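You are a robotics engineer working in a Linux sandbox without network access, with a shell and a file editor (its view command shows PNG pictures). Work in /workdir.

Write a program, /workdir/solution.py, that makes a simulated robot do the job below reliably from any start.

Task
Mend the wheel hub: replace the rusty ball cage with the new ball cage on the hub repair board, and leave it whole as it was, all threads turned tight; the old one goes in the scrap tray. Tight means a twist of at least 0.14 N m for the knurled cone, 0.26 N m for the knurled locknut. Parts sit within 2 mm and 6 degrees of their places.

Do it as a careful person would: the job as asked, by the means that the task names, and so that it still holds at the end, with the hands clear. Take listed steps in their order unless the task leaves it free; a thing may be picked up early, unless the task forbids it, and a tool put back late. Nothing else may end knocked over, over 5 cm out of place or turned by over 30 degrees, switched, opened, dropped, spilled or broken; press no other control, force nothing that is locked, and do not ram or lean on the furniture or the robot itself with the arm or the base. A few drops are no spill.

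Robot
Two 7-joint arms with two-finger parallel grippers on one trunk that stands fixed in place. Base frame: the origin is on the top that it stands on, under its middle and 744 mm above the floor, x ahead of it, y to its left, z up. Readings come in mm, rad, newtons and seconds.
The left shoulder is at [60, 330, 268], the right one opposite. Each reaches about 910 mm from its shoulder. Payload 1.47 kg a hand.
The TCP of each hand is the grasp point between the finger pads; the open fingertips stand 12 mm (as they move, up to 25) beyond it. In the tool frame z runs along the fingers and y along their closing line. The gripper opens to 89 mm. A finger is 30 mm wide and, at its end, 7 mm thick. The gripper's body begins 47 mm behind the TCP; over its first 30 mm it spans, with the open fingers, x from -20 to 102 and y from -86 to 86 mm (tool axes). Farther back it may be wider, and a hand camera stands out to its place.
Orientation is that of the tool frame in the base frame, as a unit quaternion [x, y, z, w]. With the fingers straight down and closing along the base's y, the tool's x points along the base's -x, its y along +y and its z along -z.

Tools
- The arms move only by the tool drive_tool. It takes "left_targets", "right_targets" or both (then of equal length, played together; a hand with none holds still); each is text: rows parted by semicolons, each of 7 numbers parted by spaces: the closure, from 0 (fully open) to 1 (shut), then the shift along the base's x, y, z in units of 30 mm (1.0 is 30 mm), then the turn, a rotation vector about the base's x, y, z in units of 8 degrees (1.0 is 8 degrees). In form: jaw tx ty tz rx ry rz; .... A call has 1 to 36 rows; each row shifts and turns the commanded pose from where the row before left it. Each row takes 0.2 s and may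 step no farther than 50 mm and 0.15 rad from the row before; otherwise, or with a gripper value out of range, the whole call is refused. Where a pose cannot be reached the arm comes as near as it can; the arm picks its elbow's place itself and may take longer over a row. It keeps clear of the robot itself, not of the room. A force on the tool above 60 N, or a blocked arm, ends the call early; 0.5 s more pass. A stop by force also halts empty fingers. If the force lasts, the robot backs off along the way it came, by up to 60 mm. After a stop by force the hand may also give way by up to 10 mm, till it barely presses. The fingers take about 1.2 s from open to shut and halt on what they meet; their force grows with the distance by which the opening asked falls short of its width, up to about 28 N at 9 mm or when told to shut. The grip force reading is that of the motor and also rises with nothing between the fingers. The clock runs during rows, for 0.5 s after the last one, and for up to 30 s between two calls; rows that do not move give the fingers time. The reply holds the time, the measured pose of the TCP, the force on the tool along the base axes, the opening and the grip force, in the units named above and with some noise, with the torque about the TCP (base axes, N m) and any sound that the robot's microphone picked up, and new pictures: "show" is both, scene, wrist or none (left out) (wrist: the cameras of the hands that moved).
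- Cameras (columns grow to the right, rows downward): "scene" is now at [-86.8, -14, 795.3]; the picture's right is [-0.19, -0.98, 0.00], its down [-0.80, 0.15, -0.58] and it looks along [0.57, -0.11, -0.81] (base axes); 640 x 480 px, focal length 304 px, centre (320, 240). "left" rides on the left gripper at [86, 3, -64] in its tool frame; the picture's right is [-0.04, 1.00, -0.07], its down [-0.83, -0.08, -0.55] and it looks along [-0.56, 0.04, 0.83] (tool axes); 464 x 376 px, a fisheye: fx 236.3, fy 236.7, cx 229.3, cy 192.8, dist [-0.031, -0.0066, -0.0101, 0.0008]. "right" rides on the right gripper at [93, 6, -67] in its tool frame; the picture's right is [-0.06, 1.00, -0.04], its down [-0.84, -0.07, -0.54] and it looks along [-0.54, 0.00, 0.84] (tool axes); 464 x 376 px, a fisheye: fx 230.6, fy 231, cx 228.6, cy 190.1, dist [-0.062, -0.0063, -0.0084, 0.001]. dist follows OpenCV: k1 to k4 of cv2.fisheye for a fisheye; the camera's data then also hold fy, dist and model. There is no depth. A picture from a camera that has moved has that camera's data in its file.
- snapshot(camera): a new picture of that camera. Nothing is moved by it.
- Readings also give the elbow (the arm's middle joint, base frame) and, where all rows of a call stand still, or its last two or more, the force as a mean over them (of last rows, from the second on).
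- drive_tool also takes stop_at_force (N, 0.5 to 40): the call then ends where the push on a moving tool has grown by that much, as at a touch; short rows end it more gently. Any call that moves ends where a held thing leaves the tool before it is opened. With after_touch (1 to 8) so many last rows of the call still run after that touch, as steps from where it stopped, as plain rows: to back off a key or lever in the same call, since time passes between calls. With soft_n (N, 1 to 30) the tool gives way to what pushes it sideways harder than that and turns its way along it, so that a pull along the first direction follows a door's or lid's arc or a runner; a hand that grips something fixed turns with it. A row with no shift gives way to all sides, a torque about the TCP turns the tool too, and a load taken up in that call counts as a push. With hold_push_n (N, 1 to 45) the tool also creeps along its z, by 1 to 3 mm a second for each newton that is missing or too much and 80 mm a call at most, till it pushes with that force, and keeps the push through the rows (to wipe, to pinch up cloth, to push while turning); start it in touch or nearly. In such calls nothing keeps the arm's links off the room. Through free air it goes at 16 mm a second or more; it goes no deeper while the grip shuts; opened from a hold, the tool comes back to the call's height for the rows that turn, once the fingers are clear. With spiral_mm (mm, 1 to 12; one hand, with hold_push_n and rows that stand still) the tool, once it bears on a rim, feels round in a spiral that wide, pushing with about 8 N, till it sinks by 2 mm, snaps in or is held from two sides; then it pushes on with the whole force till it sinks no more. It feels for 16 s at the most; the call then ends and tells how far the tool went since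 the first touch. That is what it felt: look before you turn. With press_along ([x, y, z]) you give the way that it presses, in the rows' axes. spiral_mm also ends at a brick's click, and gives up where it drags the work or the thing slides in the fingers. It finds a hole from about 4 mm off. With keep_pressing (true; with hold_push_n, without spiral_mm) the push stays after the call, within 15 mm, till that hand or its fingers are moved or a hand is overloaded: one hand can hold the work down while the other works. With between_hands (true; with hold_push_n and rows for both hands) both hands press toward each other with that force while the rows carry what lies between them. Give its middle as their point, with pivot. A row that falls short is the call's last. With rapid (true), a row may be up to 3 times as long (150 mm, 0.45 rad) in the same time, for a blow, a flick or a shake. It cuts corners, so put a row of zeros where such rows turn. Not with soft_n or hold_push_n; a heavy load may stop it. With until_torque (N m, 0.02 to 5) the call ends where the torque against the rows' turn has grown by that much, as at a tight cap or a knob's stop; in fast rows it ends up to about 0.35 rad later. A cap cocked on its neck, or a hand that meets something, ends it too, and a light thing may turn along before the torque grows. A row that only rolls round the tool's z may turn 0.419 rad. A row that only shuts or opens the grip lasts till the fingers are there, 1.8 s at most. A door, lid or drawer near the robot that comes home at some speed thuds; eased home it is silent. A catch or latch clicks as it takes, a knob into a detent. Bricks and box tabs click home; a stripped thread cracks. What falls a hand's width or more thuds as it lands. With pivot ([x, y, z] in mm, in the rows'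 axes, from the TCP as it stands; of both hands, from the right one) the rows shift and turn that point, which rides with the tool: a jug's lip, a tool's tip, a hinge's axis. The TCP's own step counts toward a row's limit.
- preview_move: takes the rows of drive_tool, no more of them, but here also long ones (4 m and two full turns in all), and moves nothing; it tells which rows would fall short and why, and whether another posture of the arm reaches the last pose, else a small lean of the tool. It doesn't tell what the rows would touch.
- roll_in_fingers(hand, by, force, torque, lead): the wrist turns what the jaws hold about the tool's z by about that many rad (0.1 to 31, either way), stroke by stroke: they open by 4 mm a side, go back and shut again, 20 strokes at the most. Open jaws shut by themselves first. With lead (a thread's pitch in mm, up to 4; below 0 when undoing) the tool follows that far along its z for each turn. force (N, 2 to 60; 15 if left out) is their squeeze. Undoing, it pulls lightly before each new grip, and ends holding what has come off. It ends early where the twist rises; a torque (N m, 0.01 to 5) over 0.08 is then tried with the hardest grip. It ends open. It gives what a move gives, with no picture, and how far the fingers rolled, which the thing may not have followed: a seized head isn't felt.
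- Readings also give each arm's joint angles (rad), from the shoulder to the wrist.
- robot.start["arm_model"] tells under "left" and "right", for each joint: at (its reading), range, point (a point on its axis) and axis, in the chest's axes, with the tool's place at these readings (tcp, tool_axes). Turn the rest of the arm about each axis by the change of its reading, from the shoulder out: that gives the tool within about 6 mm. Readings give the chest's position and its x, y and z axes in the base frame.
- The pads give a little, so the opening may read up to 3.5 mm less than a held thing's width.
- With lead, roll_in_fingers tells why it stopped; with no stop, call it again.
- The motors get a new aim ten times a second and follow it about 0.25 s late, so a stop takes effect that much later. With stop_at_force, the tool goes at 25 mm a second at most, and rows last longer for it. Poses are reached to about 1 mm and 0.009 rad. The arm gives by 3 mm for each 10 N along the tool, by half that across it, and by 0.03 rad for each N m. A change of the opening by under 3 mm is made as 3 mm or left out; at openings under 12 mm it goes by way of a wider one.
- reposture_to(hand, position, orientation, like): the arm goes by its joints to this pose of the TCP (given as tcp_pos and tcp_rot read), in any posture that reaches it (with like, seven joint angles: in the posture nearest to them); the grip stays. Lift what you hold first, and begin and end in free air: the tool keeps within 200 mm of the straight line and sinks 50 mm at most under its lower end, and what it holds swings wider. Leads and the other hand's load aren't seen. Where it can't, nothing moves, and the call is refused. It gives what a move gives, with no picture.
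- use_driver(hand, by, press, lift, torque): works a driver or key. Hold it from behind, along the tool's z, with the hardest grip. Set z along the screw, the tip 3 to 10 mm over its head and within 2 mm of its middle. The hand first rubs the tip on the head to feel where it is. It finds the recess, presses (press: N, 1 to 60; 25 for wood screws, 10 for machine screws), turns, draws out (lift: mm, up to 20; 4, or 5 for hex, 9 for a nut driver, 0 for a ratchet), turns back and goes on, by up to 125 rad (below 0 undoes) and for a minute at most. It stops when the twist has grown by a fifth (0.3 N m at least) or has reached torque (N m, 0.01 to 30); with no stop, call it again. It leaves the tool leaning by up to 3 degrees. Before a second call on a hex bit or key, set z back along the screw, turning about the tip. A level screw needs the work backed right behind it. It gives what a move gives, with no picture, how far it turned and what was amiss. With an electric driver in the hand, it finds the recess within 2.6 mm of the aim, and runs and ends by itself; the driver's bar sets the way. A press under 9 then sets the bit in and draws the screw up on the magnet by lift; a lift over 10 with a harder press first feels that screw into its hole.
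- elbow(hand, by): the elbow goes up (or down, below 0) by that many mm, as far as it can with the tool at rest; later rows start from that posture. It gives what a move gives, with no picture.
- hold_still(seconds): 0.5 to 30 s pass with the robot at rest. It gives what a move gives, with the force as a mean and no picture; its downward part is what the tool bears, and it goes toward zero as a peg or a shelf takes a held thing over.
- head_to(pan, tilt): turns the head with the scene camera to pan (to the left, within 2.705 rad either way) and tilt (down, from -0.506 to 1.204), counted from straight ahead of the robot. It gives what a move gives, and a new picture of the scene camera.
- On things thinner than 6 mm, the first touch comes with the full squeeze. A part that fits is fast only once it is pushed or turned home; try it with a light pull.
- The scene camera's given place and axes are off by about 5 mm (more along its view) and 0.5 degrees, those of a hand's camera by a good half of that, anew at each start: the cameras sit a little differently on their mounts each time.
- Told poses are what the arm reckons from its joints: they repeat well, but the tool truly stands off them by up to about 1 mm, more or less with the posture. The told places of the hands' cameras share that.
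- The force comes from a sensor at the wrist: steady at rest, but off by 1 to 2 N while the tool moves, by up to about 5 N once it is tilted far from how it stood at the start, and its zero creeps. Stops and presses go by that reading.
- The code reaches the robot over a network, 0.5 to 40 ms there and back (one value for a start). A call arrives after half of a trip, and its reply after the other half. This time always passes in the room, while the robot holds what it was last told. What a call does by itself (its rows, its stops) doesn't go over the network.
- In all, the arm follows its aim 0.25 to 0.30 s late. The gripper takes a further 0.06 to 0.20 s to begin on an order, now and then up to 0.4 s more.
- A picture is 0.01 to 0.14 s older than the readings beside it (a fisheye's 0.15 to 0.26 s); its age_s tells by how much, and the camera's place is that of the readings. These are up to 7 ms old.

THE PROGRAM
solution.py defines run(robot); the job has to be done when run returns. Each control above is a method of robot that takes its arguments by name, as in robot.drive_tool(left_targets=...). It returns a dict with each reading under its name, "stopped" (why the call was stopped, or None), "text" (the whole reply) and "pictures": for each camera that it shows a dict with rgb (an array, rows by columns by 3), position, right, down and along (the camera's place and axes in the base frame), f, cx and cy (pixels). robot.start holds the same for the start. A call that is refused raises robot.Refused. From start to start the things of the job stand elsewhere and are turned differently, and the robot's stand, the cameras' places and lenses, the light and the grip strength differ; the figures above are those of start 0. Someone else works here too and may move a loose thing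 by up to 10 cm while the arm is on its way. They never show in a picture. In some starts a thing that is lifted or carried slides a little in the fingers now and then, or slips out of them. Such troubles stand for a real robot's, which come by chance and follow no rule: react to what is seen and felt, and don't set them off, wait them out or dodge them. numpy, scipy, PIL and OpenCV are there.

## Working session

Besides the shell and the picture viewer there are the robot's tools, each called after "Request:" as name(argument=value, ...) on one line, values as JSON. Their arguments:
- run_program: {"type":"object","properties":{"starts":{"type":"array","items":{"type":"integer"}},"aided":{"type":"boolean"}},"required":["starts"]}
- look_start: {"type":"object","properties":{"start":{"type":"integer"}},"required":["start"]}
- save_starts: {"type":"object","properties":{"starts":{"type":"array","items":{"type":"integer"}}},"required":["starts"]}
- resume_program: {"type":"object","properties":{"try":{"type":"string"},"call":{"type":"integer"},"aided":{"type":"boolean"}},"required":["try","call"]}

Start 0 reads:
time: 0.0
left_tcp_pos: [315.4, -52.0, 396.4]
left_tcp_rot: [0.001, 1.0, 0.002, -0.001]
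left_contact_force: [0.1, 0.0, 0.1]
left_torque: [0.0, 0.01, 0.0]
left_finger_gap: 88.9
left_grip_force: 0.1
left_joint angles: [0.789, -0.035, 0.187, 1.595, 0.005, 1.585, -2.166]
left_elbow: [82.1, 294.1, 563.1]
right_tcp_pos: [405.1, -490.3, 374.0]
right_tcp_rot: [0.0, 1.0, 0.0, 0.0]
right_contact_force: [0.0, 0.0, 0.1]
right_torque: [-0.01, -0.02, 0.01]
right_finger_gap: 88.9
right_grip_force: 0.0
right_joint angles: [-1.08, -0.375, 0.508, 1.941, 0.18, 1.534, 2.531]
right_elbow: [52.2, -261.0, 557.2]
chest position: [0.1, 0.1, 268.0]
chest axes: [[1.0, -0.0001, 0.0], [0.0001, 1.0, 0.0], [0.0, 0.0, 1.0]]
head pan, tilt: [-0.188, 0.953]
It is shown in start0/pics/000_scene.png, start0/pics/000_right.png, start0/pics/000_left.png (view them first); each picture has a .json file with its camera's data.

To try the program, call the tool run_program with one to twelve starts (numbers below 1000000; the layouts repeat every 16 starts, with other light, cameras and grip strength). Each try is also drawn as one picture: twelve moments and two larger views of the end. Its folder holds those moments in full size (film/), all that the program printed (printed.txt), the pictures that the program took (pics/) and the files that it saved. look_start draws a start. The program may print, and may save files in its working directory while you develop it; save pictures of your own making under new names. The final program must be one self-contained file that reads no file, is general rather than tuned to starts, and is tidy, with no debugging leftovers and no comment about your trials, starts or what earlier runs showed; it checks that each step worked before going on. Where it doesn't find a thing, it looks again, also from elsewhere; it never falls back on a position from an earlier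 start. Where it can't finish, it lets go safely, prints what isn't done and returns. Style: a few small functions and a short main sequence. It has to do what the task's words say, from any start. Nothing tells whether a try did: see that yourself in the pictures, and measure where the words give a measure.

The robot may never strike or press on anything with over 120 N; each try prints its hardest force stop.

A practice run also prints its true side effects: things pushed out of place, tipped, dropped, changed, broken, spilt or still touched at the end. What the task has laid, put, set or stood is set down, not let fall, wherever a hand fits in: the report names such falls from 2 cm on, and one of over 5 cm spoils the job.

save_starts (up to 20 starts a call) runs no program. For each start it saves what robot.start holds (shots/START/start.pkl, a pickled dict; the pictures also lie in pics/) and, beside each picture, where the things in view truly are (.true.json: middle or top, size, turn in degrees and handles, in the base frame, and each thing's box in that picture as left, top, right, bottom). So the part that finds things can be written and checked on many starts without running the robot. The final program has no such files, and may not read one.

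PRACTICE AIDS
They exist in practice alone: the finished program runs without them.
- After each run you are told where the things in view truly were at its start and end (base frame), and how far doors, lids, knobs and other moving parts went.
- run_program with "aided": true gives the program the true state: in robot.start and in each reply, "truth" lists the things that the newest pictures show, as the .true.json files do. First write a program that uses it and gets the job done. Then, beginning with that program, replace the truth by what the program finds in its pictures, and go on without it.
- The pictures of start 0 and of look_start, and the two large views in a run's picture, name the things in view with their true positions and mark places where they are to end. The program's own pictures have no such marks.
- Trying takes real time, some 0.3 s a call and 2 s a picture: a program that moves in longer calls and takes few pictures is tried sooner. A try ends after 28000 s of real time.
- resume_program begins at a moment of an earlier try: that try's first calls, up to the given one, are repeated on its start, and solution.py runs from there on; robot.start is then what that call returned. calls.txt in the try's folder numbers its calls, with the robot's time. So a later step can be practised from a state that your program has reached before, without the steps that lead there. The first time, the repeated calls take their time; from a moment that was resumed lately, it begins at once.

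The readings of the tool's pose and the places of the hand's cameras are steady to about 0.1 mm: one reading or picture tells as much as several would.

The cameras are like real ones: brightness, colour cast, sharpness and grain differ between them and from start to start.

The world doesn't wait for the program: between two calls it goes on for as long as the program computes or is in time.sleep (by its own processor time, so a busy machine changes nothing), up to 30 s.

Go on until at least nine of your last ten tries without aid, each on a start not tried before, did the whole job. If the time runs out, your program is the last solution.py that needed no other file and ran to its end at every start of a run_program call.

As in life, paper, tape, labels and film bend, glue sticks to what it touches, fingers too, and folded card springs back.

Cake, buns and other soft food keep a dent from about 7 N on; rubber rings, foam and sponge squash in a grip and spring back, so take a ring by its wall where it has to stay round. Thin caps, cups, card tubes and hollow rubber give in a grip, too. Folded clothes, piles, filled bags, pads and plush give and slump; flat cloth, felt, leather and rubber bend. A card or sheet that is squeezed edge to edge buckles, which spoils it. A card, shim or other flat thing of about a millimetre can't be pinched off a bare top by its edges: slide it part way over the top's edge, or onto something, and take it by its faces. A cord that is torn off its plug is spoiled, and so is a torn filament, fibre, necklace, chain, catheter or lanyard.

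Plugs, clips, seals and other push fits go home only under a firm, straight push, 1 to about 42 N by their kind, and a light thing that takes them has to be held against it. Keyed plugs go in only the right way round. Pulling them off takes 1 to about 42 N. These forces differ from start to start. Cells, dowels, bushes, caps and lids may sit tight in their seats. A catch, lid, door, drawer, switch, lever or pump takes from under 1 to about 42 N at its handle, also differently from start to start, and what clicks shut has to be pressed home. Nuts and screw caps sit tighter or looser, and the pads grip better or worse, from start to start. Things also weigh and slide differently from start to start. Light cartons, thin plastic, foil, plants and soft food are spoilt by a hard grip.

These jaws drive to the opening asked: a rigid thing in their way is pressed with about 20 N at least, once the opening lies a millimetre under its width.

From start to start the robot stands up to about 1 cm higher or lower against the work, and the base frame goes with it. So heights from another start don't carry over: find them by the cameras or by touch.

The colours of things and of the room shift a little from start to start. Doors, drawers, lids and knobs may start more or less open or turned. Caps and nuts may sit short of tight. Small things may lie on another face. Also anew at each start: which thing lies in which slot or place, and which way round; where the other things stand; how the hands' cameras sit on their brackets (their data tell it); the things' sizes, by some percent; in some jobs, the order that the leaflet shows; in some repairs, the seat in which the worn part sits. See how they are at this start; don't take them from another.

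```bash
cd /workdir; ls -laR . | head -50; for f in start0/pics/*.json; do echo $f; cat $f; echo; done; nproc; free -g; python3 -c "import cv2, scipy, numpy; print(cv2.__version__, scipy.__version__, numpy.__version__)"
```

```text
.:
total 16
drwxr-xr-x  4 agent agent 4096 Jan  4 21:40 .
drwxr-xr-x 22 root  root  4096 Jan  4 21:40 ..
drwxr-xr-x  2 agent agent 4096 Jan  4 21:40 pics
drwxr-xr-x  3 agent agent 4096 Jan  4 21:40 start0

./pics:
total 8
drwxr-xr-x 2 agent agent 4096 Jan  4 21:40 .
drwxr-xr-x 4 agent agent 4096 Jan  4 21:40 ..

./start0:
total 12
drwxr-xr-x 3 agent agent 4096 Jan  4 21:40 .
drwxr-xr-x 4 agent agent 4096 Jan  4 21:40 ..
drwxr-xr-x 2 agent agent 4096 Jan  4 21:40 pics

./start0/pics:
total 1008
drwxr-xr-x 2 agent agent   4096 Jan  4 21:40 .
drwxr-xr-x 3 agent agent   4096 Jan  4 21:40 ..
-rw-r--r-- 1 agent agent    269 Jan  1  1970 000_left.json
-rw-r--r-- 1 agent agent 255683 Jan  1  1970 000_left.png
-rw-r--r-- 1 agent agent    272 Jan  1  1970 000_right.json
-rw-r--r-- 1 agent agent 248485 Jan  1  1970 000_right.png
-rw-r--r-- 1 agent agent    196 Jan  1  1970 000_scene.json
-rw-r--r-- 1 agent agent 501961 Jan  1  1970 000_scene.png
start0/pics/000_left.json
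{"position": [229.0, -48.9, 459.7], "right": [0.0456, 0.9961, 0.076], "down": [0.8298, -0.0802, 0.5524], "along": [0.5563, 0.0379, -0.8301], "f": 236.3, "cx": 229.3, "cy": 192.8, "fy": 236.7, "dist": [-0.031, -0.0066, -0.0101, 0.0008], "model": "fisheye", "age_s": 0.2}
start0/pics/000_right.json
{"position": [310.7, -484.5, 442.4], "right": [0.0624, 0.9973, 0.0371], "down": [0.8374, -0.0725, 0.5417], "along": [0.543, -0.0028, -0.8397], "f": 230.6, "cx": 228.6, "cy": 190.1, "fy": 231.0, "dist": [-0.062, -0.0063, -0.0084, 0.001], "model": "fisheye", "age_s": 0.246}
start0/pics/000_scene.json
{"position": [-86.8, -14.0, 795.3], "right": [-0.1876, -0.9822, 0.0], "down": [-0.8004, 0.1529, -0.5797], "along": [0.5694, -0.1088, -0.8148], "f": 303.5, "cx": 320.0, "cy": 240.0, "age_s": 0.033}
2
               total        used        free      shared  buff/cache   available
Mem:               3           0           3           0           0           3
Swap:              0           0           0
4.12.0 1.16.1 2.3.5
```

View /workdir/start0/pics/000_scene.png

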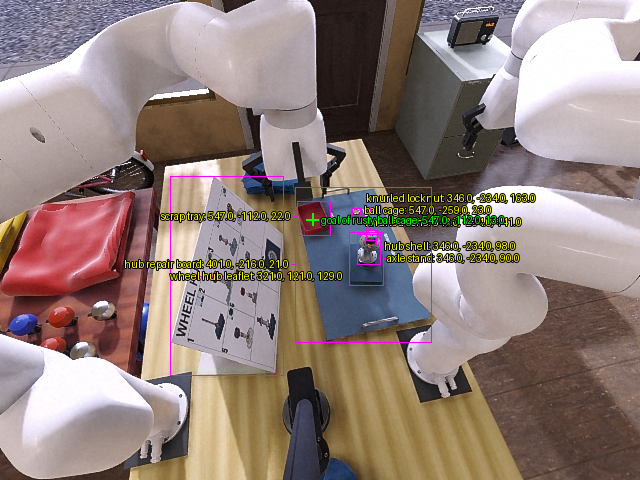

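View /workdir/start0/pics/000_right.png

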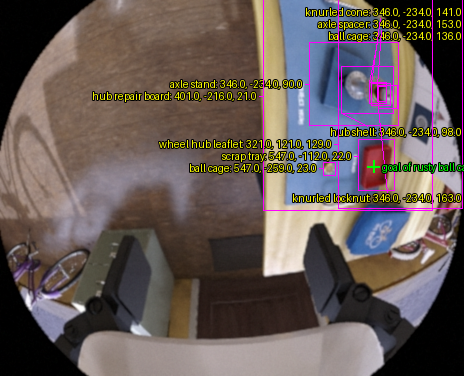

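View /workdir/start0/pics/000_left.png

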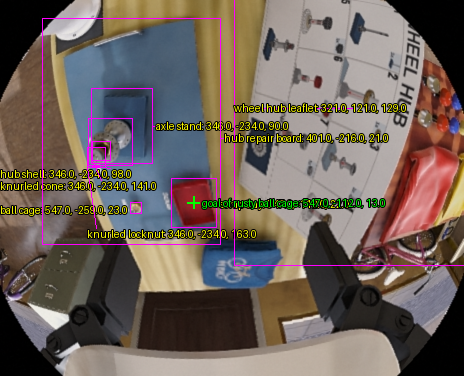

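Request:
save_starts(starts=[0,1,2,3,4,5,6,7,8,9,10,11,12,13,14,15])

```text
shots/0: start.pkl, pics/000_scene.true.json, pics/000_right.true.json, pics/000_left.true.json
shots/1: start.pkl, pics/000_scene.true.json, pics/000_right.true.json, pics/000_left.true.json
shots/2: start.pkl, pics/000_scene.true.json, pics/000_right.true.json, pics/000_left.true.json
shots/3: start.pkl, pics/000_scene.true.json, pics/000_right.true.json, pics/000_left.true.json
shots/4: start.pkl, pics/000_scene.true.json, pics/000_right.true.json, pics/000_left.true.json
shots/5: start.pkl, pics/000_scene.true.json, pics/000_right.true.json, pics/000_left.true.json
shots/6: start.pkl, pics/000_scene.true.json, pics/000_right.true.json, pics/000_left.true.json
shots/7: start.pkl, pics/000_scene.true.json, pics/000_right.true.json, pics/000_left.true.json
shots/8: start.pkl, pics/000_scene.true.json, pics/000_right.true.json, pics/000_left.true.json
shots/9: start.pkl, pics/000_scene.true.json, pics/000_right.true.json, pics/000_left.true.json
shots/10: start.pkl, pics/000_scene.true.json, pics/000_right.true.json, pics/000_left.true.json
shots/11: start.pkl, pics/000_scene.true.json, pics/000_right.true.json, pics/000_left.true.json
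shots/12: start.pkl, pics/000_scene.true.json, pics/000_right.true.json, pics/000_left.true.json
shots/13: start.pkl, pics/000_scene.true.json, pics/000_right.true.json, pics/000_left.true.json
shots/14: start.pkl, pics/000_scene.true.json, pics/000_right.true.json, pics/000_left.true.json
shots/15: start.pkl, pics/000_scene.true.json, pics/000_right.true.json, pics/000_left.true.json
```

```bash
cd /workdir; ls -R shots/0; cat shots/0/pics/000_scene.true.json; echo; python3 -c "
import pickle
d=pickle.load(open('shots/0/start.pkl','rb'))
for k,v in d.items():
    if k=='pictures':
        for c,p in v.items(): print(c,{a:(b.shape if a=='rgb' else b) for a,b in p.items()})
    else: print(repr(k),v)
"
```

```text
shots/0:
pics
start.pkl

shots/0/pics:
000_left.json
000_left.png
000_left.true.json
000_right.json
000_right.png
000_right.true.json
000_scene.json
000_scene.png
000_scene.true.json
{"time_s": 0.0, "things": [{"name": "ball cage", "centre": [547.0, -259.0, 23.0], "size": [28.0, 28.0, 8.0], "yaw": 1.0, "tilt": 0, "foot_top_z": [19.0, 27.0], "box": [352, 208, 360, 215]}, {"name": "hub shell", "centre": [346.0, -234.0, 98.0], "size": [56.0, 56.0, 78.0], "yaw": -12.0, "tilt": 0, "foot_top_z": [59.0, 137.0], "box": [357, 234, 380, 264]}, {"name": "ball cage", "centre": [346.0, -234.0, 136.0], "size": [28.0, 28.0, 8.0], "yaw": -12.0, "tilt": 0, "foot_top_z": [132.0, 139.0]}, {"name": "axle spacer", "centre": [346.0, -234.0, 153.0], "size": [19.0, 19.0, 9.0], "yaw": -12.0, "tilt": 0, "foot_top_z": [149.0, 158.0]}, {"name": "knurled cone", "centre": [346.0, -234.0, 141.0], "size": [27.0, 27.0, 15.0], "yaw": -12.0, "tilt": 0, "foot_top_z": [134.0, 149.0], "box": [365, 237, 376, 245]}, {"name": "knurled locknut", "centre": [346.0, -234.0, 163.0], "size": [26.0, 26.0, 9.0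], "yaw": 59.0, "tilt": 0, "foot_top_z": [159.0, 168.0], "box": [366, 230, 377, 240]}, {"name": "overhaul scrap", "top": [547.0, -112.0, 13.0], "size": [105.0, 78.0], "yaw": -173.0}, {"name": "wheel hub leaflet", "centre": [321.0, 121.0, 129.0], "size": [419.0, 192.0, 265.0], "yaw": -10.0, "tilt": 0, "foot_top_z": [-4.0, 261.0], "box": [170, 176, 283, 375]}, {"name": "axle stand", "centre": [346.0, -234.0, 90.0], "size": [129.0, 91.0, 163.0], "yaw": -12.0, "tilt": 0, "foot_top_z": [9.0, 172.0], "box": [349, 232, 383, 285]}, {"name": "hub repair board", "centre": [401.0, -216.0, 21.0], "size": [496.0, 289.0, 49.0], "yaw": 1.0, "tilt": 0, "foot_top_z": [-4.0, 45.0], "box": [295, 187, 431, 342]}, {"name": "scrap tray", "centre": [547.0, -112.0, 22.0], "size": [111.0, 84.0, 26.0], "yaw": -173.0, "tilt": 0, "foot_top_z": [9.0, 35.0], "box": [297, 201, 330, 235]}]}
'stopped' None
'text' time: 0.0
left_tcp_pos: [315.4, -52.0, 396.4]
left_tcp_rot: [0.001, 1.0, 0.002, -0.001]
left_contact_force: [0.1, 0.0, 0.1]
left_torque: [0.0, 0.01, 0.0]
left_finger_gap: 88.9
left_grip_force: 0.1
left_joint angles: [0.789, -0.035, 0.187, 1.595, 0.005, 1.585, -2.166]
left_elbow: [82.1, 294.1, 563.1]
right_tcp_pos: [405.1, -490.3, 374.0]
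right_tcp_rot: [0.0, 1.0, 0.0, 0.0]
right_contact_force: [0.0, 0.0, 0.1]
right_torque: [-0.01, -0.02, 0.01]
right_finger_gap: 88.9
right_grip_force: 0.0
right_joint angles: [-1.08, -0.375, 0.508, 1.941, 0.18, 1.534, 2.531]
right_elbow: [52.2, -261.0, 557.2]
chest position: [0.1, 0.1, 268.0]
chest axes: [[1.0, -0.0001, 0.0], [0.0001, 1.0, 0.0], [0.0, 0.0, 1.0]]
head pan, tilt: [-0.188, 0.953]
'time' 0.0
'left_tcp_pos' [315.4, -52.0, 396.4]
'left_tcp_rot' [0.001, 1.0, 0.002, -0.001]
'left_contact_force' [0.1, 0.0, 0.1]
'left_torque' [0.0, 0.01, 0.0]
'left_finger_gap' 88.9
'left_grip_force' 0.1
'left_joint angles' [0.789, -0.035, 0.187, 1.595, 0.005, 1.585, -2.166]
'left_elbow' [82.1, 294.1, 563.1]
'right_tcp_pos' [405.1, -490.3, 374.0]
'right_tcp_rot' [0.0, 1.0, 0.0, 0.0]
'right_contact_force' [0.0, 0.0, 0.1]
'right_torque' [-0.01, -0.02, 0.01]
'right_finger_gap' 88.9
'right_grip_force' 0.0
'right_joint angles' [-1.08, -0.375, 0.508, 1.941, 0.18, 1.534, 2.531]
'right_elbow' [52.2, -261.0, 557.2]
'chest position' [0.1, 0.1, 268.0]
'chest axes' [[1.0, -0.0001, 0.0], [0.0001, 1.0, 0.0], [0.0, 0.0, 1.0]]
'head pan, tilt' [-0.188, 0.953]
scene {'position': array([-86.8, -14. , 795.3]), 'right': array([-0.1876, -0.9822,  0.    ]), 'down': array([-0.8004,  0.1529, -0.5797]), 'along': array([ 0.5694, -0.1088, -0.8148]), 'f': 303.5, 'cx': 320.0, 'cy': 240.0, 'age_s': 0.033, 'rgb': (480, 640, 3)}
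right {'position': array([ 310.7, -484.5,  442.4]), 'right': array([0.0624, 0.9973, 0.0371]), 'down': array([ 0.8374, -0.0725,  0.5417]), 'along': array([ 0.543 , -0.0028, -0.8397]), 'f': 230.6, 'cx': 228.6, 'cy': 190.1, 'fy': 231.0, 'dist': array([-0.062 , -0.0063, -0.0084,  0.001 ]), 'model': 'fisheye', 'age_s': 0.246, 'rgb': (376, 464, 3)}
left {'position': array([229. , -48.9, 459.7]), 'right': array([0.0456, 0.9961, 0.076 ]), 'down': array([ 0.8298, -0.0802,  0.5524]), 'along': array([ 0.5563,  0.0379, -0.8301]), 'f': 236.3, 'cx': 229.3, 'cy': 192.8, 'fy': 236.7, 'dist': array([-0.031 , -0.0066, -0.0101,  0.0008]), 'model': 'fisheye', 'age_s': 0.2, 'rgb': (376, 464, 3)}
'arm_model' {'left': {'at': [0.78924, -0.03456, 0.1871, 1.59453, 0.00576, 1.58424, -2.16613], 'range': [[-3.05433, 3.05433], [-2.02458, 2.05949], [-3.05433, 3.05433], [-0.05236, 3.15905], [-3.05433, 3.05433], [-1.65806, 3.10669], [-3.05433, 3.05433]], 'point': [[60.0, 330.0, 0.0], [60.0, 330.0, 0.0], [52.9, 337.2, 292.9], [82.3, 293.7, 294.6], [273.2, 10.3, 375.6], [273.2, 10.3, 375.6], [315.6, -52.3, 278.3]], 'axis': [[0.0, 0.0, -1.0], [0.7099, 0.7044, 0.0], [0.0243, -0.0245, -0.9994], [0.8284, 0.5601, 0.0064], [-0.56, 0.8284, -0.0101], [0.8285, 0.5601, 0.0006], [0.0014, -0.0032, 1.0]], 'slides': [False, False, False, False, False, False, False], 'tcp': [315.4, -51.9, 128.5], 'tool_axes': [[-1.0, 0.0009, 0.0014], [0.0009, 1.0, 0.0032], [-0.0014, 0.0032, -1.0]]}, 'right': {'at': [-1.08106, -0.37594, 0.50824, 1.94011, 0.17994, 1.53467, 2.53143], 'range': [[-3.05433, 3.05433], [-2.02458, 2.05949], [-3.05433, 3.05433], [-0.05236, 3.15905], [-3.05433, 3.05433], [-1.65806, 3.10669], [-3.05433, 3.05433]], 'point': [[60.0, -330.0, 0.0], [60.0, -330.0, 0.0], [9.4, -235.1, 272.6], [52.0, -260.7, 289.4], [342.9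, -446.9, 353.1], [342.9, -446.9, 353.1], [405.1, -490.4, 256.0]], 'axis': [[0.0, 0.0, 1.0], [0.8825, 0.4704, 0.0], [-0.1727, 0.3239, 0.9302], [0.5579, 0.8104, -0.1787], [0.8193, -0.5721, -0.0367], [0.5725, 0.8199, 0.0001], [-0.0004, 0.0004, -1.0]], 'slides': [False, False, False, False, False, False, False], 'tcp': [405.1, -490.3, 106.2], 'tool_axes': [[-1.0, -0.0006, 0.0004], [-0.0006, 1.0, 0.0004], [-0.0004, 0.0004, -1.0]]}}
```

```bash
cd /workdir; python3 -c "
import pickle,json
for s in range(16):
    d=pickle.load(open(f'shots/{s}/start.pkl','rb'))
    print('---',s,d['left_tcp_pos'],d['right_tcp_pos'],d['left_tcp_rot'],d['right_tcp_rot'],d['head pan, tilt'], d['chest position'])
    seen={}
    for c in ['scene','left','right']:
        for t in json.load(open(f'shots/{s}/pics/000_{c}.true.json'))['things']:
            k=(t['name'],tuple(t.get('centre',t.get('top'))))
            seen.setdefault(k,[t,[]])[1].append(c[0] if 'box' in t else '')
    for k,(t,c) in sorted(seen.items()):
        print('  ',k,t['size'],t['yaw'],t.get('tilt'),t.get('foot_top_z'),''.join(c))
" | head -230
python3 -c "
from PIL import Image
for k in range(2):
    im=Image.new('RGB',(640*3,480*3))
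    for i in range(8):
        im.paste(Image.open(f'/workdir/shots/{k*8+i}/pics/000_scene.png'),((i%3)*640,(i//3)*480))
    im.save(f'/tmp/m{k}.png')
"
```

```text
--- 0 [315.4, -52.0, 396.4] [405.1, -490.3, 374.0] [0.001, 1.0, 0.002, -0.001] [0.0, 1.0, 0.0, 0.0] [-0.188, 0.953] [0.1, 0.1, 268.0]
   ('axle spacer', (346.0, -234.0, 153.0)) [19.0, 19.0, 9.0] -12.0 0 [149.0, 158.0] r
   ('axle stand', (346.0, -234.0, 90.0)) [129.0, 91.0, 163.0] -12.0 0 [9.0, 172.0] slr
   ('ball cage', (346.0, -234.0, 136.0)) [28.0, 28.0, 8.0] -12.0 0 [132.0, 139.0] r
   ('ball cage', (547.0, -259.0, 23.0)) [28.0, 28.0, 8.0] 1.0 0 [19.0, 27.0] slr
   ('hub repair board', (401.0, -216.0, 21.0)) [496.0, 289.0, 49.0] 1.0 0 [-4.0, 45.0] slr
   ('hub shell', (346.0, -234.0, 98.0)) [56.0, 56.0, 78.0] -12.0 0 [59.0, 137.0] slr
   ('knurled cone', (346.0, -234.0, 141.0)) [27.0, 27.0, 15.0] -12.0 0 [134.0, 149.0] slr
   ('knurled locknut', (346.0, -234.0, 163.0)) [26.0, 26.0, 9.0] 59.0 0 [159.0, 168.0] slr
   ('overhaul scrap', (547.0, -112.0, 13.0)) [105.0, 78.0] -173.0 None None 
   ('scrap tray', (547.0, -112.0, 22.0)) [111.0, 84.0, 26.0] -173.0 0 [9.0, 35.0] slr
   ('wheel hub leaflet', (321.0, 121.0, 129.0)) [419.0, 192.0, 265.0] -10.0 0 [-4.0, 261.0] slr
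--- 1 [386.5, -63.6, 322.7] [427.9, -501.2, 367.4] [0.0, 1.0, 0.0, 0.0] [0.0, 1.0, -0.001, 0.0] [-0.195, 0.995] [0.1, -0.1, 268.0]
   ('axle stand', (320.0, -238.0, 80.0)) [113.0, 79.0, 142.0] -13.0 0 [9.0, 151.0] slr
   ('ball cage', (320.0, -238.0, 119.0)) [24.0, 24.0, 7.0] -13.0 0 [116.0, 122.0] lr
   ('ball cage', (508.0, -258.0, 22.0)) [24.0, 24.0, 7.0] 173.0 0 [18.0, 25.0] lr
   ('hub repair board', (369.0, -217.0, 20.0)) [472.0, 275.0, 47.0] 1.0 0 [-3.0, 43.0] slr
   ('hub shell', (320.0, -238.0, 86.0)) [49.0, 49.0, 68.0] -13.0 0 [53.0, 120.0] slr
   ('knurled cone', (320.0, -238.0, 124.0)) [24.0, 24.0, 13.0] -13.0 0 [117.0, 131.0] lr
   ('knurled locknut', (320.0, -238.0, 142.0)) [23.0, 23.0, 8.0] -13.0 0 [138.0, 146.0] slr
   ('overhaul scrap', (495.0, -128.0, 12.0)) [98.0, 74.0] -177.0 None None 
   ('scrap tray', (495.0, -128.0, 22.0)) [103.0, 80.0, 26.0] -177.0 0 [9.0, 35.0] slr
   ('wheel hub leaflet', (319.0, 87.0, 126.0)) [408.0, 187.0, 258.0] 4.0 0 [-3.0, 255.0] slr
--- 2 [317.9, -41.2, 370.0] [431.3, -473.8, 300.6] [0.0, 1.0, 0.0, 0.0] [-0.002, 1.0, 0.0, 0.0] [-0.532, 0.972] [0.1, 0.1, 268.0]
   ('axle spacer', (350.0, -249.0, 138.0)) [17.0, 17.0, 7.0] 15.0 0 [134.0, 141.0] r
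   ('axle stand', (350.0, -249.0, 83.0)) [112.0, 79.0, 142.0] 15.0 0 [12.0, 154.0] slr
   ('ball cage', (350.0, -249.0, 122.0)) [24.0, 24.0, 7.0] 15.0 0 [119.0, 125.0] r
   ('ball cage', (539.0, -265.0, 26.0)) [24.0, 24.0, 7.0] -11.0 0 [22.0, 29.0] lr
   ('hub repair board', (395.0, -218.0, 24.0)) [494.0, 288.0, 49.0] 0.0 0 [0.0, 49.0] slr
   ('hub shell', (350.0, -249.0, 90.0)) [49.0, 49.0, 67.0] 15.0 0 [56.0, 123.0] slr
   ('knurled cone', (350.0, -249.0, 127.0)) [23.0, 23.0, 13.0] -162.0 0 [121.0, 134.0] lr
   ('knurled locknut', (350.0, -249.0, 145.0)) [22.0, 22.0, 7.0] 15.0 0 [141.0, 149.0] slr
   ('overhaul scrap', (562.0, -347.0, 16.0)) [102.0, 80.0] 166.0 None None 
   ('scrap tray', (562.0, -347.0, 25.0)) [108.0, 86.0, 26.0] 166.0 0 [12.0, 38.0] slr
   ('wheel hub leaflet', (287.0, 103.0, 127.0)) [404.0, 185.0, 255.0] -15.0 0 [0.0, 255.0] slr
--- 3 [462.7, 16.1, 351.3] [401.4, -507.5, 337.6] [0.0, 1.0, 0.0, -0.001] [0.0, 1.0, 0.0, 0.0] [-0.147, 0.965] [-0.0, 0.1, 268.0]
   ('axle spacer', (331.0, -211.0, 146.0)) [18.0, 18.0, 8.0] 15.0 0 [142.0, 150.0] r
   ('axle stand', (331.0, -211.0, 87.0)) [120.0, 84.0, 152.0] 15.0 0 [11.0, 163.0] slr
   ('ball cage', (558.0, -239.0, 25.0)) [26.0, 26.0, 7.0] 0.0 0 [22.0, 29.0] slr
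   ('hub repair board', (416.0, -193.0, 23.0)) [486.0, 284.0, 48.0] 0.0 0 [-1.0, 47.0] slr
   ('hub shell', (331.0, -211.0, 95.0)) [52.0, 52.0, 72.0] 15.0 0 [59.0, 131.0] slr
   ('knurled cone', (331.0, -211.0, 135.0)) [25.0, 25.0, 14.0] 110.0 0 [128.0, 142.0] slr
   ('knurled locknut', (331.0, -211.0, 154.0)) [24.0, 24.0, 8.0] 15.0 0 [150.0, 158.0] slr
   ('overhaul scrap', (533.0, -123.0, 15.0)) [107.0, 82.0] -159.0 None None 
   ('rusty ball cage', (331.0, -211.0, 129.0)) [26.0, 26.0, 7.0] 15.0 0 [126.0, 133.0] lr
   ('scrap tray', (533.0, -123.0, 25.0)) [113.0, 88.0, 28.0] -159.0 0 [11.0, 39.0] slr
   ('wheel hub leaflet', (354.0, 101.0, 137.0)) [435.0, 200.0, 275.0] 7.0 0 [-1.0, 274.0] slr
--- 4 [391.0, -11.5, 397.5] [366.0, -536.2, 363.6] [0.001, 1.0, 0.0, 0.0] [0.0, 1.0, 0.0, 0.0] [-0.33, 0.941] [-0.2, -0.2, 268.1]
   ('axle spacer', (350.0, -197.0, 147.0)) [18.0, 18.0, 8.0] -7.0 0 [143.0, 151.0] r
   ('axle stand', (350.0, -197.0, 87.0)) [122.0, 85.0, 153.0] -7.0 0 [11.0, 164.0] slr
   ('ball cage', (567.0, -211.0, 25.0)) [26.0, 26.0, 7.0] 4.0 0 [21.0, 28.0] lr
   ('hub repair board', (419.0, -177.0, 23.0)) [495.0, 289.0, 49.0] 5.0 0 [-2.0, 47.0] slr
   ('hub shell', (350.0, -197.0, 95.0)) [53.0, 53.0, 73.0] -7.0 0 [58.0, 131.0] slr
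   ('knurled cone', (350.0, -197.0, 136.0)) [25.0, 25.0, 14.0] 116.0 0 [128.0, 143.0] lr
   ('knurled locknut', (350.0, -197.0, 157.0)) [24.0, 24.0, 8.0] 80.0 0 [153.0, 161.0] slr
   ('overhaul scrap', (496.0, -309.0, 15.0)) [110.0, 74.0] 82.0 None None 
   ('rusty ball cage', (350.0, -197.0, 130.0)) [26.0, 26.0, 7.0] -7.0 0 [126.0, 133.0] r
   ('scrap tray', (496.0, -309.0, 24.0)) [116.0, 79.0, 27.0] 82.0 0 [11.0, 38.0] slr
   ('wheel hub leaflet', (355.0, 154.0, 123.0)) [394.0, 181.0, 249.0] 3.0 0 [-2.0, 247.0] slr
--- 5 [316.1, -51.6, 377.1] [332.0, -375.5, 366.7] [0.0, 1.0, 0.0, 0.0] [0.0, 1.0, 0.0, 0.0] [-0.407, 0.969] [0.1, 0.1, 267.9]
   ('axle stand', (335.0, -230.0, 84.0)) [119.0, 83.0, 149.0] 4.0 0 [9.0, 159.0] slr
   ('ball cage', (520.0, -218.0, 22.0)) [26.0, 26.0, 7.0] 6.0 0 [18.0, 25.0] slr
   ('hub repair board', (385.0, -195.0, 20.0)) [446.0, 260.0, 44.0] 8.0 0 [-2.0, 42.0] slr
   ('hub shell', (335.0, -230.0, 91.0)) [51.0, 51.0, 71.0] 4.0 0 [56.0, 127.0] slr
   ('knurled cone', (335.0, -230.0, 131.0)) [25.0, 25.0, 14.0] 4.0 0 [124.0, 138.0] slr
   ('knurled locknut', (335.0, -230.0, 150.0)) [24.0, 24.0, 8.0] -151.0 0 [146.0, 154.0] slr
   ('overhaul scrap', (451.0, -136.0, 13.0)) [103.0, 79.0] -142.0 None None 
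   ('scrap tray', (451.0, -136.0, 22.0)) [109.0, 85.0, 26.0] -142.0 0 [9.0, 36.0] slr
   ('wheel hub leaflet', (361.0, 131.0, 137.0)) [441.0, 202.0, 278.0] -2.0 0 [-2.0, 276.0] slr
--- 6 [386.1, -63.4, 314.4] [368.9, -449.4, 354.7] [0.0, 1.0, 0.0, 0.0] [0.0, 1.0, 0.0, 0.0] [-0.349, 0.969] [0.1, -0.2, 268.1]
   ('axle stand', (324.0, -206.0, 79.0)) [116.0, 81.0, 147.0] 16.0 0 [6.0, 153.0] slr
   ('ball cage', (525.0, -240.0, 19.0)) [25.0, 25.0, 7.0] -4.0 0 [16.0, 22.0] lr
   ('hub repair board', (389.0, -200.0, 17.0)) [463.0, 270.0, 46.0] 1.0 0 [-6.0, 40.0] slr
   ('hub shell', (324.0, -206.0, 86.0)) [50.0, 50.0, 70.0] 16.0 0 [52.0, 121.0] slr
   ('knurled cone', (324.0, -206.0, 125.0)) [24.0, 24.0, 14.0] 16.0 0 [118.0, 132.0] lr
   ('knurled locknut', (324.0, -206.0, 145.0)) [23.0, 23.0, 8.0] 164.0 0 [141.0, 149.0] slr
   ('overhaul scrap', (508.0, -118.0, 10.0)) [96.0, 75.0] -180.0 None None 
   ('rusty ball cage', (324.0, -206.0, 120.0)) [25.0, 25.0, 7.0] 16.0 0 [117.0, 123.0] lr
   ('scrap tray', (508.0, -118.0, 21.0)) [102.0, 81.0, 29.0] -180.0 0 [6.0, 35.0] slr
   ('wheel hub leaflet', (403.0, 144.0, 117.0)) [388.0, 178.0, 245.0] 1.0 0 [-6.0, 240.0] slr
--- 7 [461.9, 27.6, 337.9] [462.5, -451.8, 336.3] [-0.001, 1.0, 0.001, 0.0] [-0.001, 1.0, 0.0, 0.0] [-0.239, 0.946] [0.0, -0.1, 268.1]
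   ('axle spacer', (351.0, -202.0, 147.0)) [19.0, 19.0, 8.0] -7.0 0 [143.0, 152.0] lr
   ('axle stand', (351.0, -202.0, 86.0)) [127.0, 89.0, 160.0] -7.0 0 [6.0, 166.0] slr
   ('ball cage', (351.0, -202.0, 130.0)) [27.0, 27.0, 7.0] -7.0 0 [126.0, 134.0] lr
   ('ball cage', (564.0, -197.0, 20.0)) [27.0, 27.0, 7.0] 5.0 0 [16.0, 23.0] lr
   ('hub repair board', (425.0, -165.0, 18.0)) [465.0, 272.0, 46.0] 5.0 0 [-5.0, 41.0] slr
   ('hub shell', (351.0, -202.0, 94.0)) [55.0, 55.0, 76.0] -7.0 0 [56.0, 132.0] slr
   ('knurled cone', (351.0, -202.0, 136.0)) [26.0, 26.0, 15.0] -7.0 0 [128.0, 143.0] lr
   ('knurled locknut', (351.0, -202.0, 157.0)) [25.0, 25.0, 8.0] 75.0 0 [153.0, 161.0] slr
   ('overhaul scrap', (550.0, -111.0, 10.0)) [100.0, 77.0] 34.0 None None 
   ('scrap tray', (550.0, -111.0, 21.0)) [106.0, 83.0, 30.0] 34.0 0 [6.0, 36.0] slr
   ('wheel hub leaflet', (389.0, 134.0, 119.0)) [393.0, 180.0, 248.0] 19.0 0 [-5.0, 243.0] slr
--- 8 [319.0, -28.1, 413.2] [442.7, -459.5, 393.2] [0.0, 1.0, 0.0, 0.0] [-0.001, 1.0, 0.0, 0.0] [-0.417, 0.932] [-0.0, 0.1, 268.1]
   ('axle stand', (323.0, -254.0, 90.0)) [128.0, 90.0, 162.0] 1.0 0 [9.0, 170.0] slr
   ('ball cage', (323.0, -254.0, 134.0)) [28.0, 28.0, 7.0] 1.0 0 [131.0, 138.0] r
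   ('ball cage', (507.0, -309.0, 22.0)) [28.0, 28.0, 7.0] -5.0 0 [19.0, 26.0] lr
   ('hub repair board', (373.0, -253.0, 20.0)) [474.0, 276.0, 47.0] -5.0 0 [-3.0, 44.0] slr
   ('hub shell', (323.0, -254.0, 97.0)) [56.0, 56.0, 77.0] 1.0 0 [59.0, 136.0] slr
   ('knurled cone', (323.0, -254.0, 140.0)) [27.0, 27.0, 15.0] 1.0 0 [133.0, 148.0] lr
   ('knurled locknut', (323.0, -254.0, 160.0)) [26.0, 26.0, 9.0] 1.0 0 [156.0, 165.0] slr
   ('overhaul scrap', (513.0, -226.0, 13.0)) [108.0, 73.0] -178.0 None None 
   ('scrap tray', (513.0, -226.0, 24.0)) [114.0, 79.0, 30.0] -178.0 0 [9.0, 39.0] slr
   ('wheel hub leaflet', (408.0, 77.0, 129.0)) [417.0, 191.0, 263.0] -5.0 0 [-3.0, 260.0] slr
--- 9 [391.4, -2.2, 405.3] [365.4, -374.1, 366.5] [0.0, 1.0, 0.0, 0.0] [0.001, 1.0, 0.0, 0.0] [-0.262, 0.948] [-0.1, -0.2, 267.9]
   ('axle stand', (342.0, -173.0, 86.0)) [122.0, 85.0, 153.0] 9.0 0 [9.0, 163.0] slr
   ('ball cage', (539.0, -189.0, 22.0)) [26.0, 26.0, 7.0] 7.0 0 [19.0, 26.0] slr
   ('hub repair board', (403.0, -162.0, 20.0)) [453.0, 264.0, 45.0] 7.0 0 [-2.0, 43.0] slr
   ('hub shell', (342.0, -173.0, 93.0)) [53.0, 53.0, 73.0] 9.0 0 [57.0, 130.0] slr
   ('knurled cone', (342.0, -173.0, 134.0)) [25.0, 25.0, 14.0] 9.0 0 [127.0, 141.0] slr
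   ('knurled locknut', (342.0, -173.0, 153.0)) [24.0, 24.0, 8.0] 9.0 0 [149.0, 157.0] slr
   ('overhaul scrap', (522.0, -84.0, 13.0)) [107.0, 81.0] 121.0 None None 
   ('scrap tray', (522.0, -84.0, 23.0)) [113.0, 87.0, 27.0] 121.0 0 [9.0, 36.0] slr
   ('wheel hub leaflet', (316.0, 143.0, 121.0)) [388.0, 178.0, 245.0] 20.0 0 [-2.0, 243.0] slr
--- 10 [384.7, -74.6, 386.9] [321.5, -413.9, 380.2] [0.0, 1.0, 0.0, 0.0] [-0.001, 1.0, 0.0, 0.001] [-0.454, 0.941] [-0.1, -0.1, 268.1]
   ('axle stand', (332.0, -214.0, 73.0)) [113.0, 79.0, 142.0] -4.0 0 [2.0, 144.0] slr
   ('ball cage', (565.0, -239.0, 15.0)) [24.0, 24.0, 7.0] -9.0 0 [12.0, 18.0] lr
   ('hub repair board', (427.0, -195.0, 13.0)) [471.0, 274.0, 47.0] 0.0 0 [-10.0, 37.0] slr
   ('hub shell', (332.0, -214.0, 80.0)) [49.0, 49.0, 68.0] -4.0 0 [46.0, 114.0] slr
   ('knurled cone', (332.0, -214.0, 117.0)) [23.0, 23.0, 13.0] -4.0 0 [111.0, 124.0] lr
   ('knurled locknut', (332.0, -214.0, 136.0)) [23.0, 23.0, 8.0] 146.0 0 [133.0, 140.0] slr
   ('overhaul scrap', (555.0, -306.0, 6.0)) [106.0, 77.0] -8.0 None None 
   ('wheel hub leaflet', (311.0, 60.0, 114.0)) [393.0, 180.0, 248.0] -3.0 0 [-10.0, 239.0] slr
--- 11 [319.1, -29.0, 408.2] [344.1, -387.9, 387.7] [0.0, 1.0, 0.0, 0.0] [0.0, 1.0, 0.0, 0.0] [-0.232, 0.922] [0.1, 0.1, 268.1]
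   ('axle stand', (362.0, -230.0, 88.0)) [120.0, 84.0, 151.0] -6.0 0 [12.0, 163.0] slr
   ('ball cage', (568.0, -258.0, 26.0)) [26.0, 26.0, 7.0] -1.0 0 [22.0, 29.0] lr
   ('hub repair board', (422.0, -209.0, 24.0)) [502.0, 293.0, 50.0] -1.0 0 [-1.0, 49.0] slr
   ('hub shell', (362.0, -230.0, 95.0)) [52.0, 52.0, 72.0] -6.0 0 [59.0, 131.0] slr
   ('knurled cone', (362.0, -230.0, 135.0)) [25.0, 25.0, 14.0] -6.0 0 [128.0, 142.0] lr
   ('knurled locknut', (362.0, -230.0, 155.0)) [24.0, 24.0, 8.0] -128.0 0 [151.0, 159.0] slr
   ('overhaul scrap', (553.0, -163.0, 16.0)) [107.0, 79.0] -82.0 None None 
   ('wheel hub leaflet', (412.0, 118.0, 140.0)) [447.0, 205.0, 282.0] -1.0 0 [-1.0, 282.0] slr
--- 12 [317.9, -38.1, 395.4] [358.0, -396.1, 321.7] [0.0, 1.0, 0.0, 0.0] [-0.001, 1.0, 0.0, 0.0] [-0.325, 0.976] [0.0, 0.0, 268.0]
   ('axle stand', (290.0, -219.0, 78.0)) [113.0, 79.0, 142.0] -4.0 0 [7.0, 149.0] slr
   ('ball cage', (531.0, -230.0, 20.0)) [24.0, 24.0, 7.0] 21.0 0 [17.0, 24.0] lr
   ('hub repair board', (385.0, -192.0, 19.0)) [491.0, 287.0, 49.0] 3.0 0 [-5.0, 43.0] slr
   ('hub shell', (290.0, -219.0, 85.0)) [49.0, 49.0, 68.0] -4.0 0 [51.0, 119.0] slr
   ('knurled cone', (290.0, -219.0, 123.0)) [24.0, 24.0, 13.0] 74.0 0 [116.0, 129.0] lr
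   ('knurled locknut', (290.0, -219.0, 140.0)) [23.0, 23.0, 8.0] -4.0 0 [137.0, 144.0] slr
   ('overhaul scrap', (437.0, -114.0, 11.0)) [100.0, 75.0] -13.0 None None 
   ('rusty ball cage', (290.0, -219.0, 117.0)) [24.0, 24.0, 7.0] -4.0 0 [114.0, 121.0] r
   ('scrap tray', (437.0, -114.0, 22.0)) [106.0, 81.0, 30.0] -13.0 0 [7.0, 36.0] slr
   ('wheel hub leaflet', (369.0, 74.0, 132.0)) [435.0, 200.0, 275.0] 3.0 0 [-5.0, 269.0] slr
--- 13 [390.1, -32.1, 308.7] [549.5, -330.2, 308.3] [0.0, 1.0, 0.0, 0.0] [0.0, 1.0, 0.0, 0.0] [-0.284, 0.922] [-0.2, 0.2, 268.1]
   ('axle spacer', (360.0, -217.0, 141.0)) [18.0, 18.0, 8.0] -16.0 0 [137.0, 145.0] r
   ('axle stand', (360.0, -217.0, 84.0)) [117.0, 82.0, 147.0] -16.0 0 [10.0, 158.0] slr
   ('ball cage', (560.0, -250.0, 24.0)) [25.0, 25.0, 7.0] 19.0 0 [21.0, 28.0] slr
   ('hub repair board', (416.0, -203.0, 23.0)) [494.0, 288.0, 49.0] 0.0 0 [-2.0, 47.0] slr
   ('hub shell', (360.0, -217.0, 91.0)) [51.0, 51.0, 70.0] -16.0 0 [56.0, 126.0] slr
   ('knurled cone', (360.0, -217.0, 130.0)) [24.0, 24.0, 14.0] -16.0 0 [123.0, 137.0] slr
   ('knurled locknut', (360.0, -217.0, 148.0)) [23.0, 23.0, 8.0] -16.0 0 [145.0, 152.0] slr
   ('overhaul scrap', (531.0, -136.0, 14.0)) [111.0, 77.0] -94.0 None None 
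   ('rusty ball cage', (360.0, -217.0, 125.0)) [25.0, 25.0, 7.0] -16.0 0 [121.0, 128.0] lr
   ('scrap tray', (531.0, -136.0, 24.0)) [117.0, 82.0, 26.0] -94.0 0 [10.0, 37.0] slr
   ('wheel hub leaflet', (391.0, 151.0, 125.0)) [401.0, 184.0, 253.0] -9.0 0 [-2.0, 252.0] slr
--- 14 [462.6, -10.9, 295.7] [420.1, -454.7, 388.7] [0.0, 1.0, 0.0, 0.0] [0.001, 1.0, -0.001, 0.001] [-0.18, 0.97] [0.0, -0.0, 268.0]
   ('axle spacer', (319.0, -221.0, 134.0)) [17.0, 17.0, 8.0] -17.0 0 [131.0, 138.0] l
   ('axle stand', (319.0, -221.0, 79.0)) [114.0, 80.0, 143.0] -17.0 0 [7.0, 151.0] slr
   ('ball cage', (546.0, -244.0, 20.0)) [25.0, 25.0, 7.0] 167.0 0 [17.0, 23.0] slrTraceback (most recent call last):
  File "<string>", line 12, in <module>
    print('  ',k,t['size'],t['yaw'],t.get('tilt'),t.get('foot_top_z'),''.join(c))
                 ~^^^^^^^^
KeyError: 'size'
```

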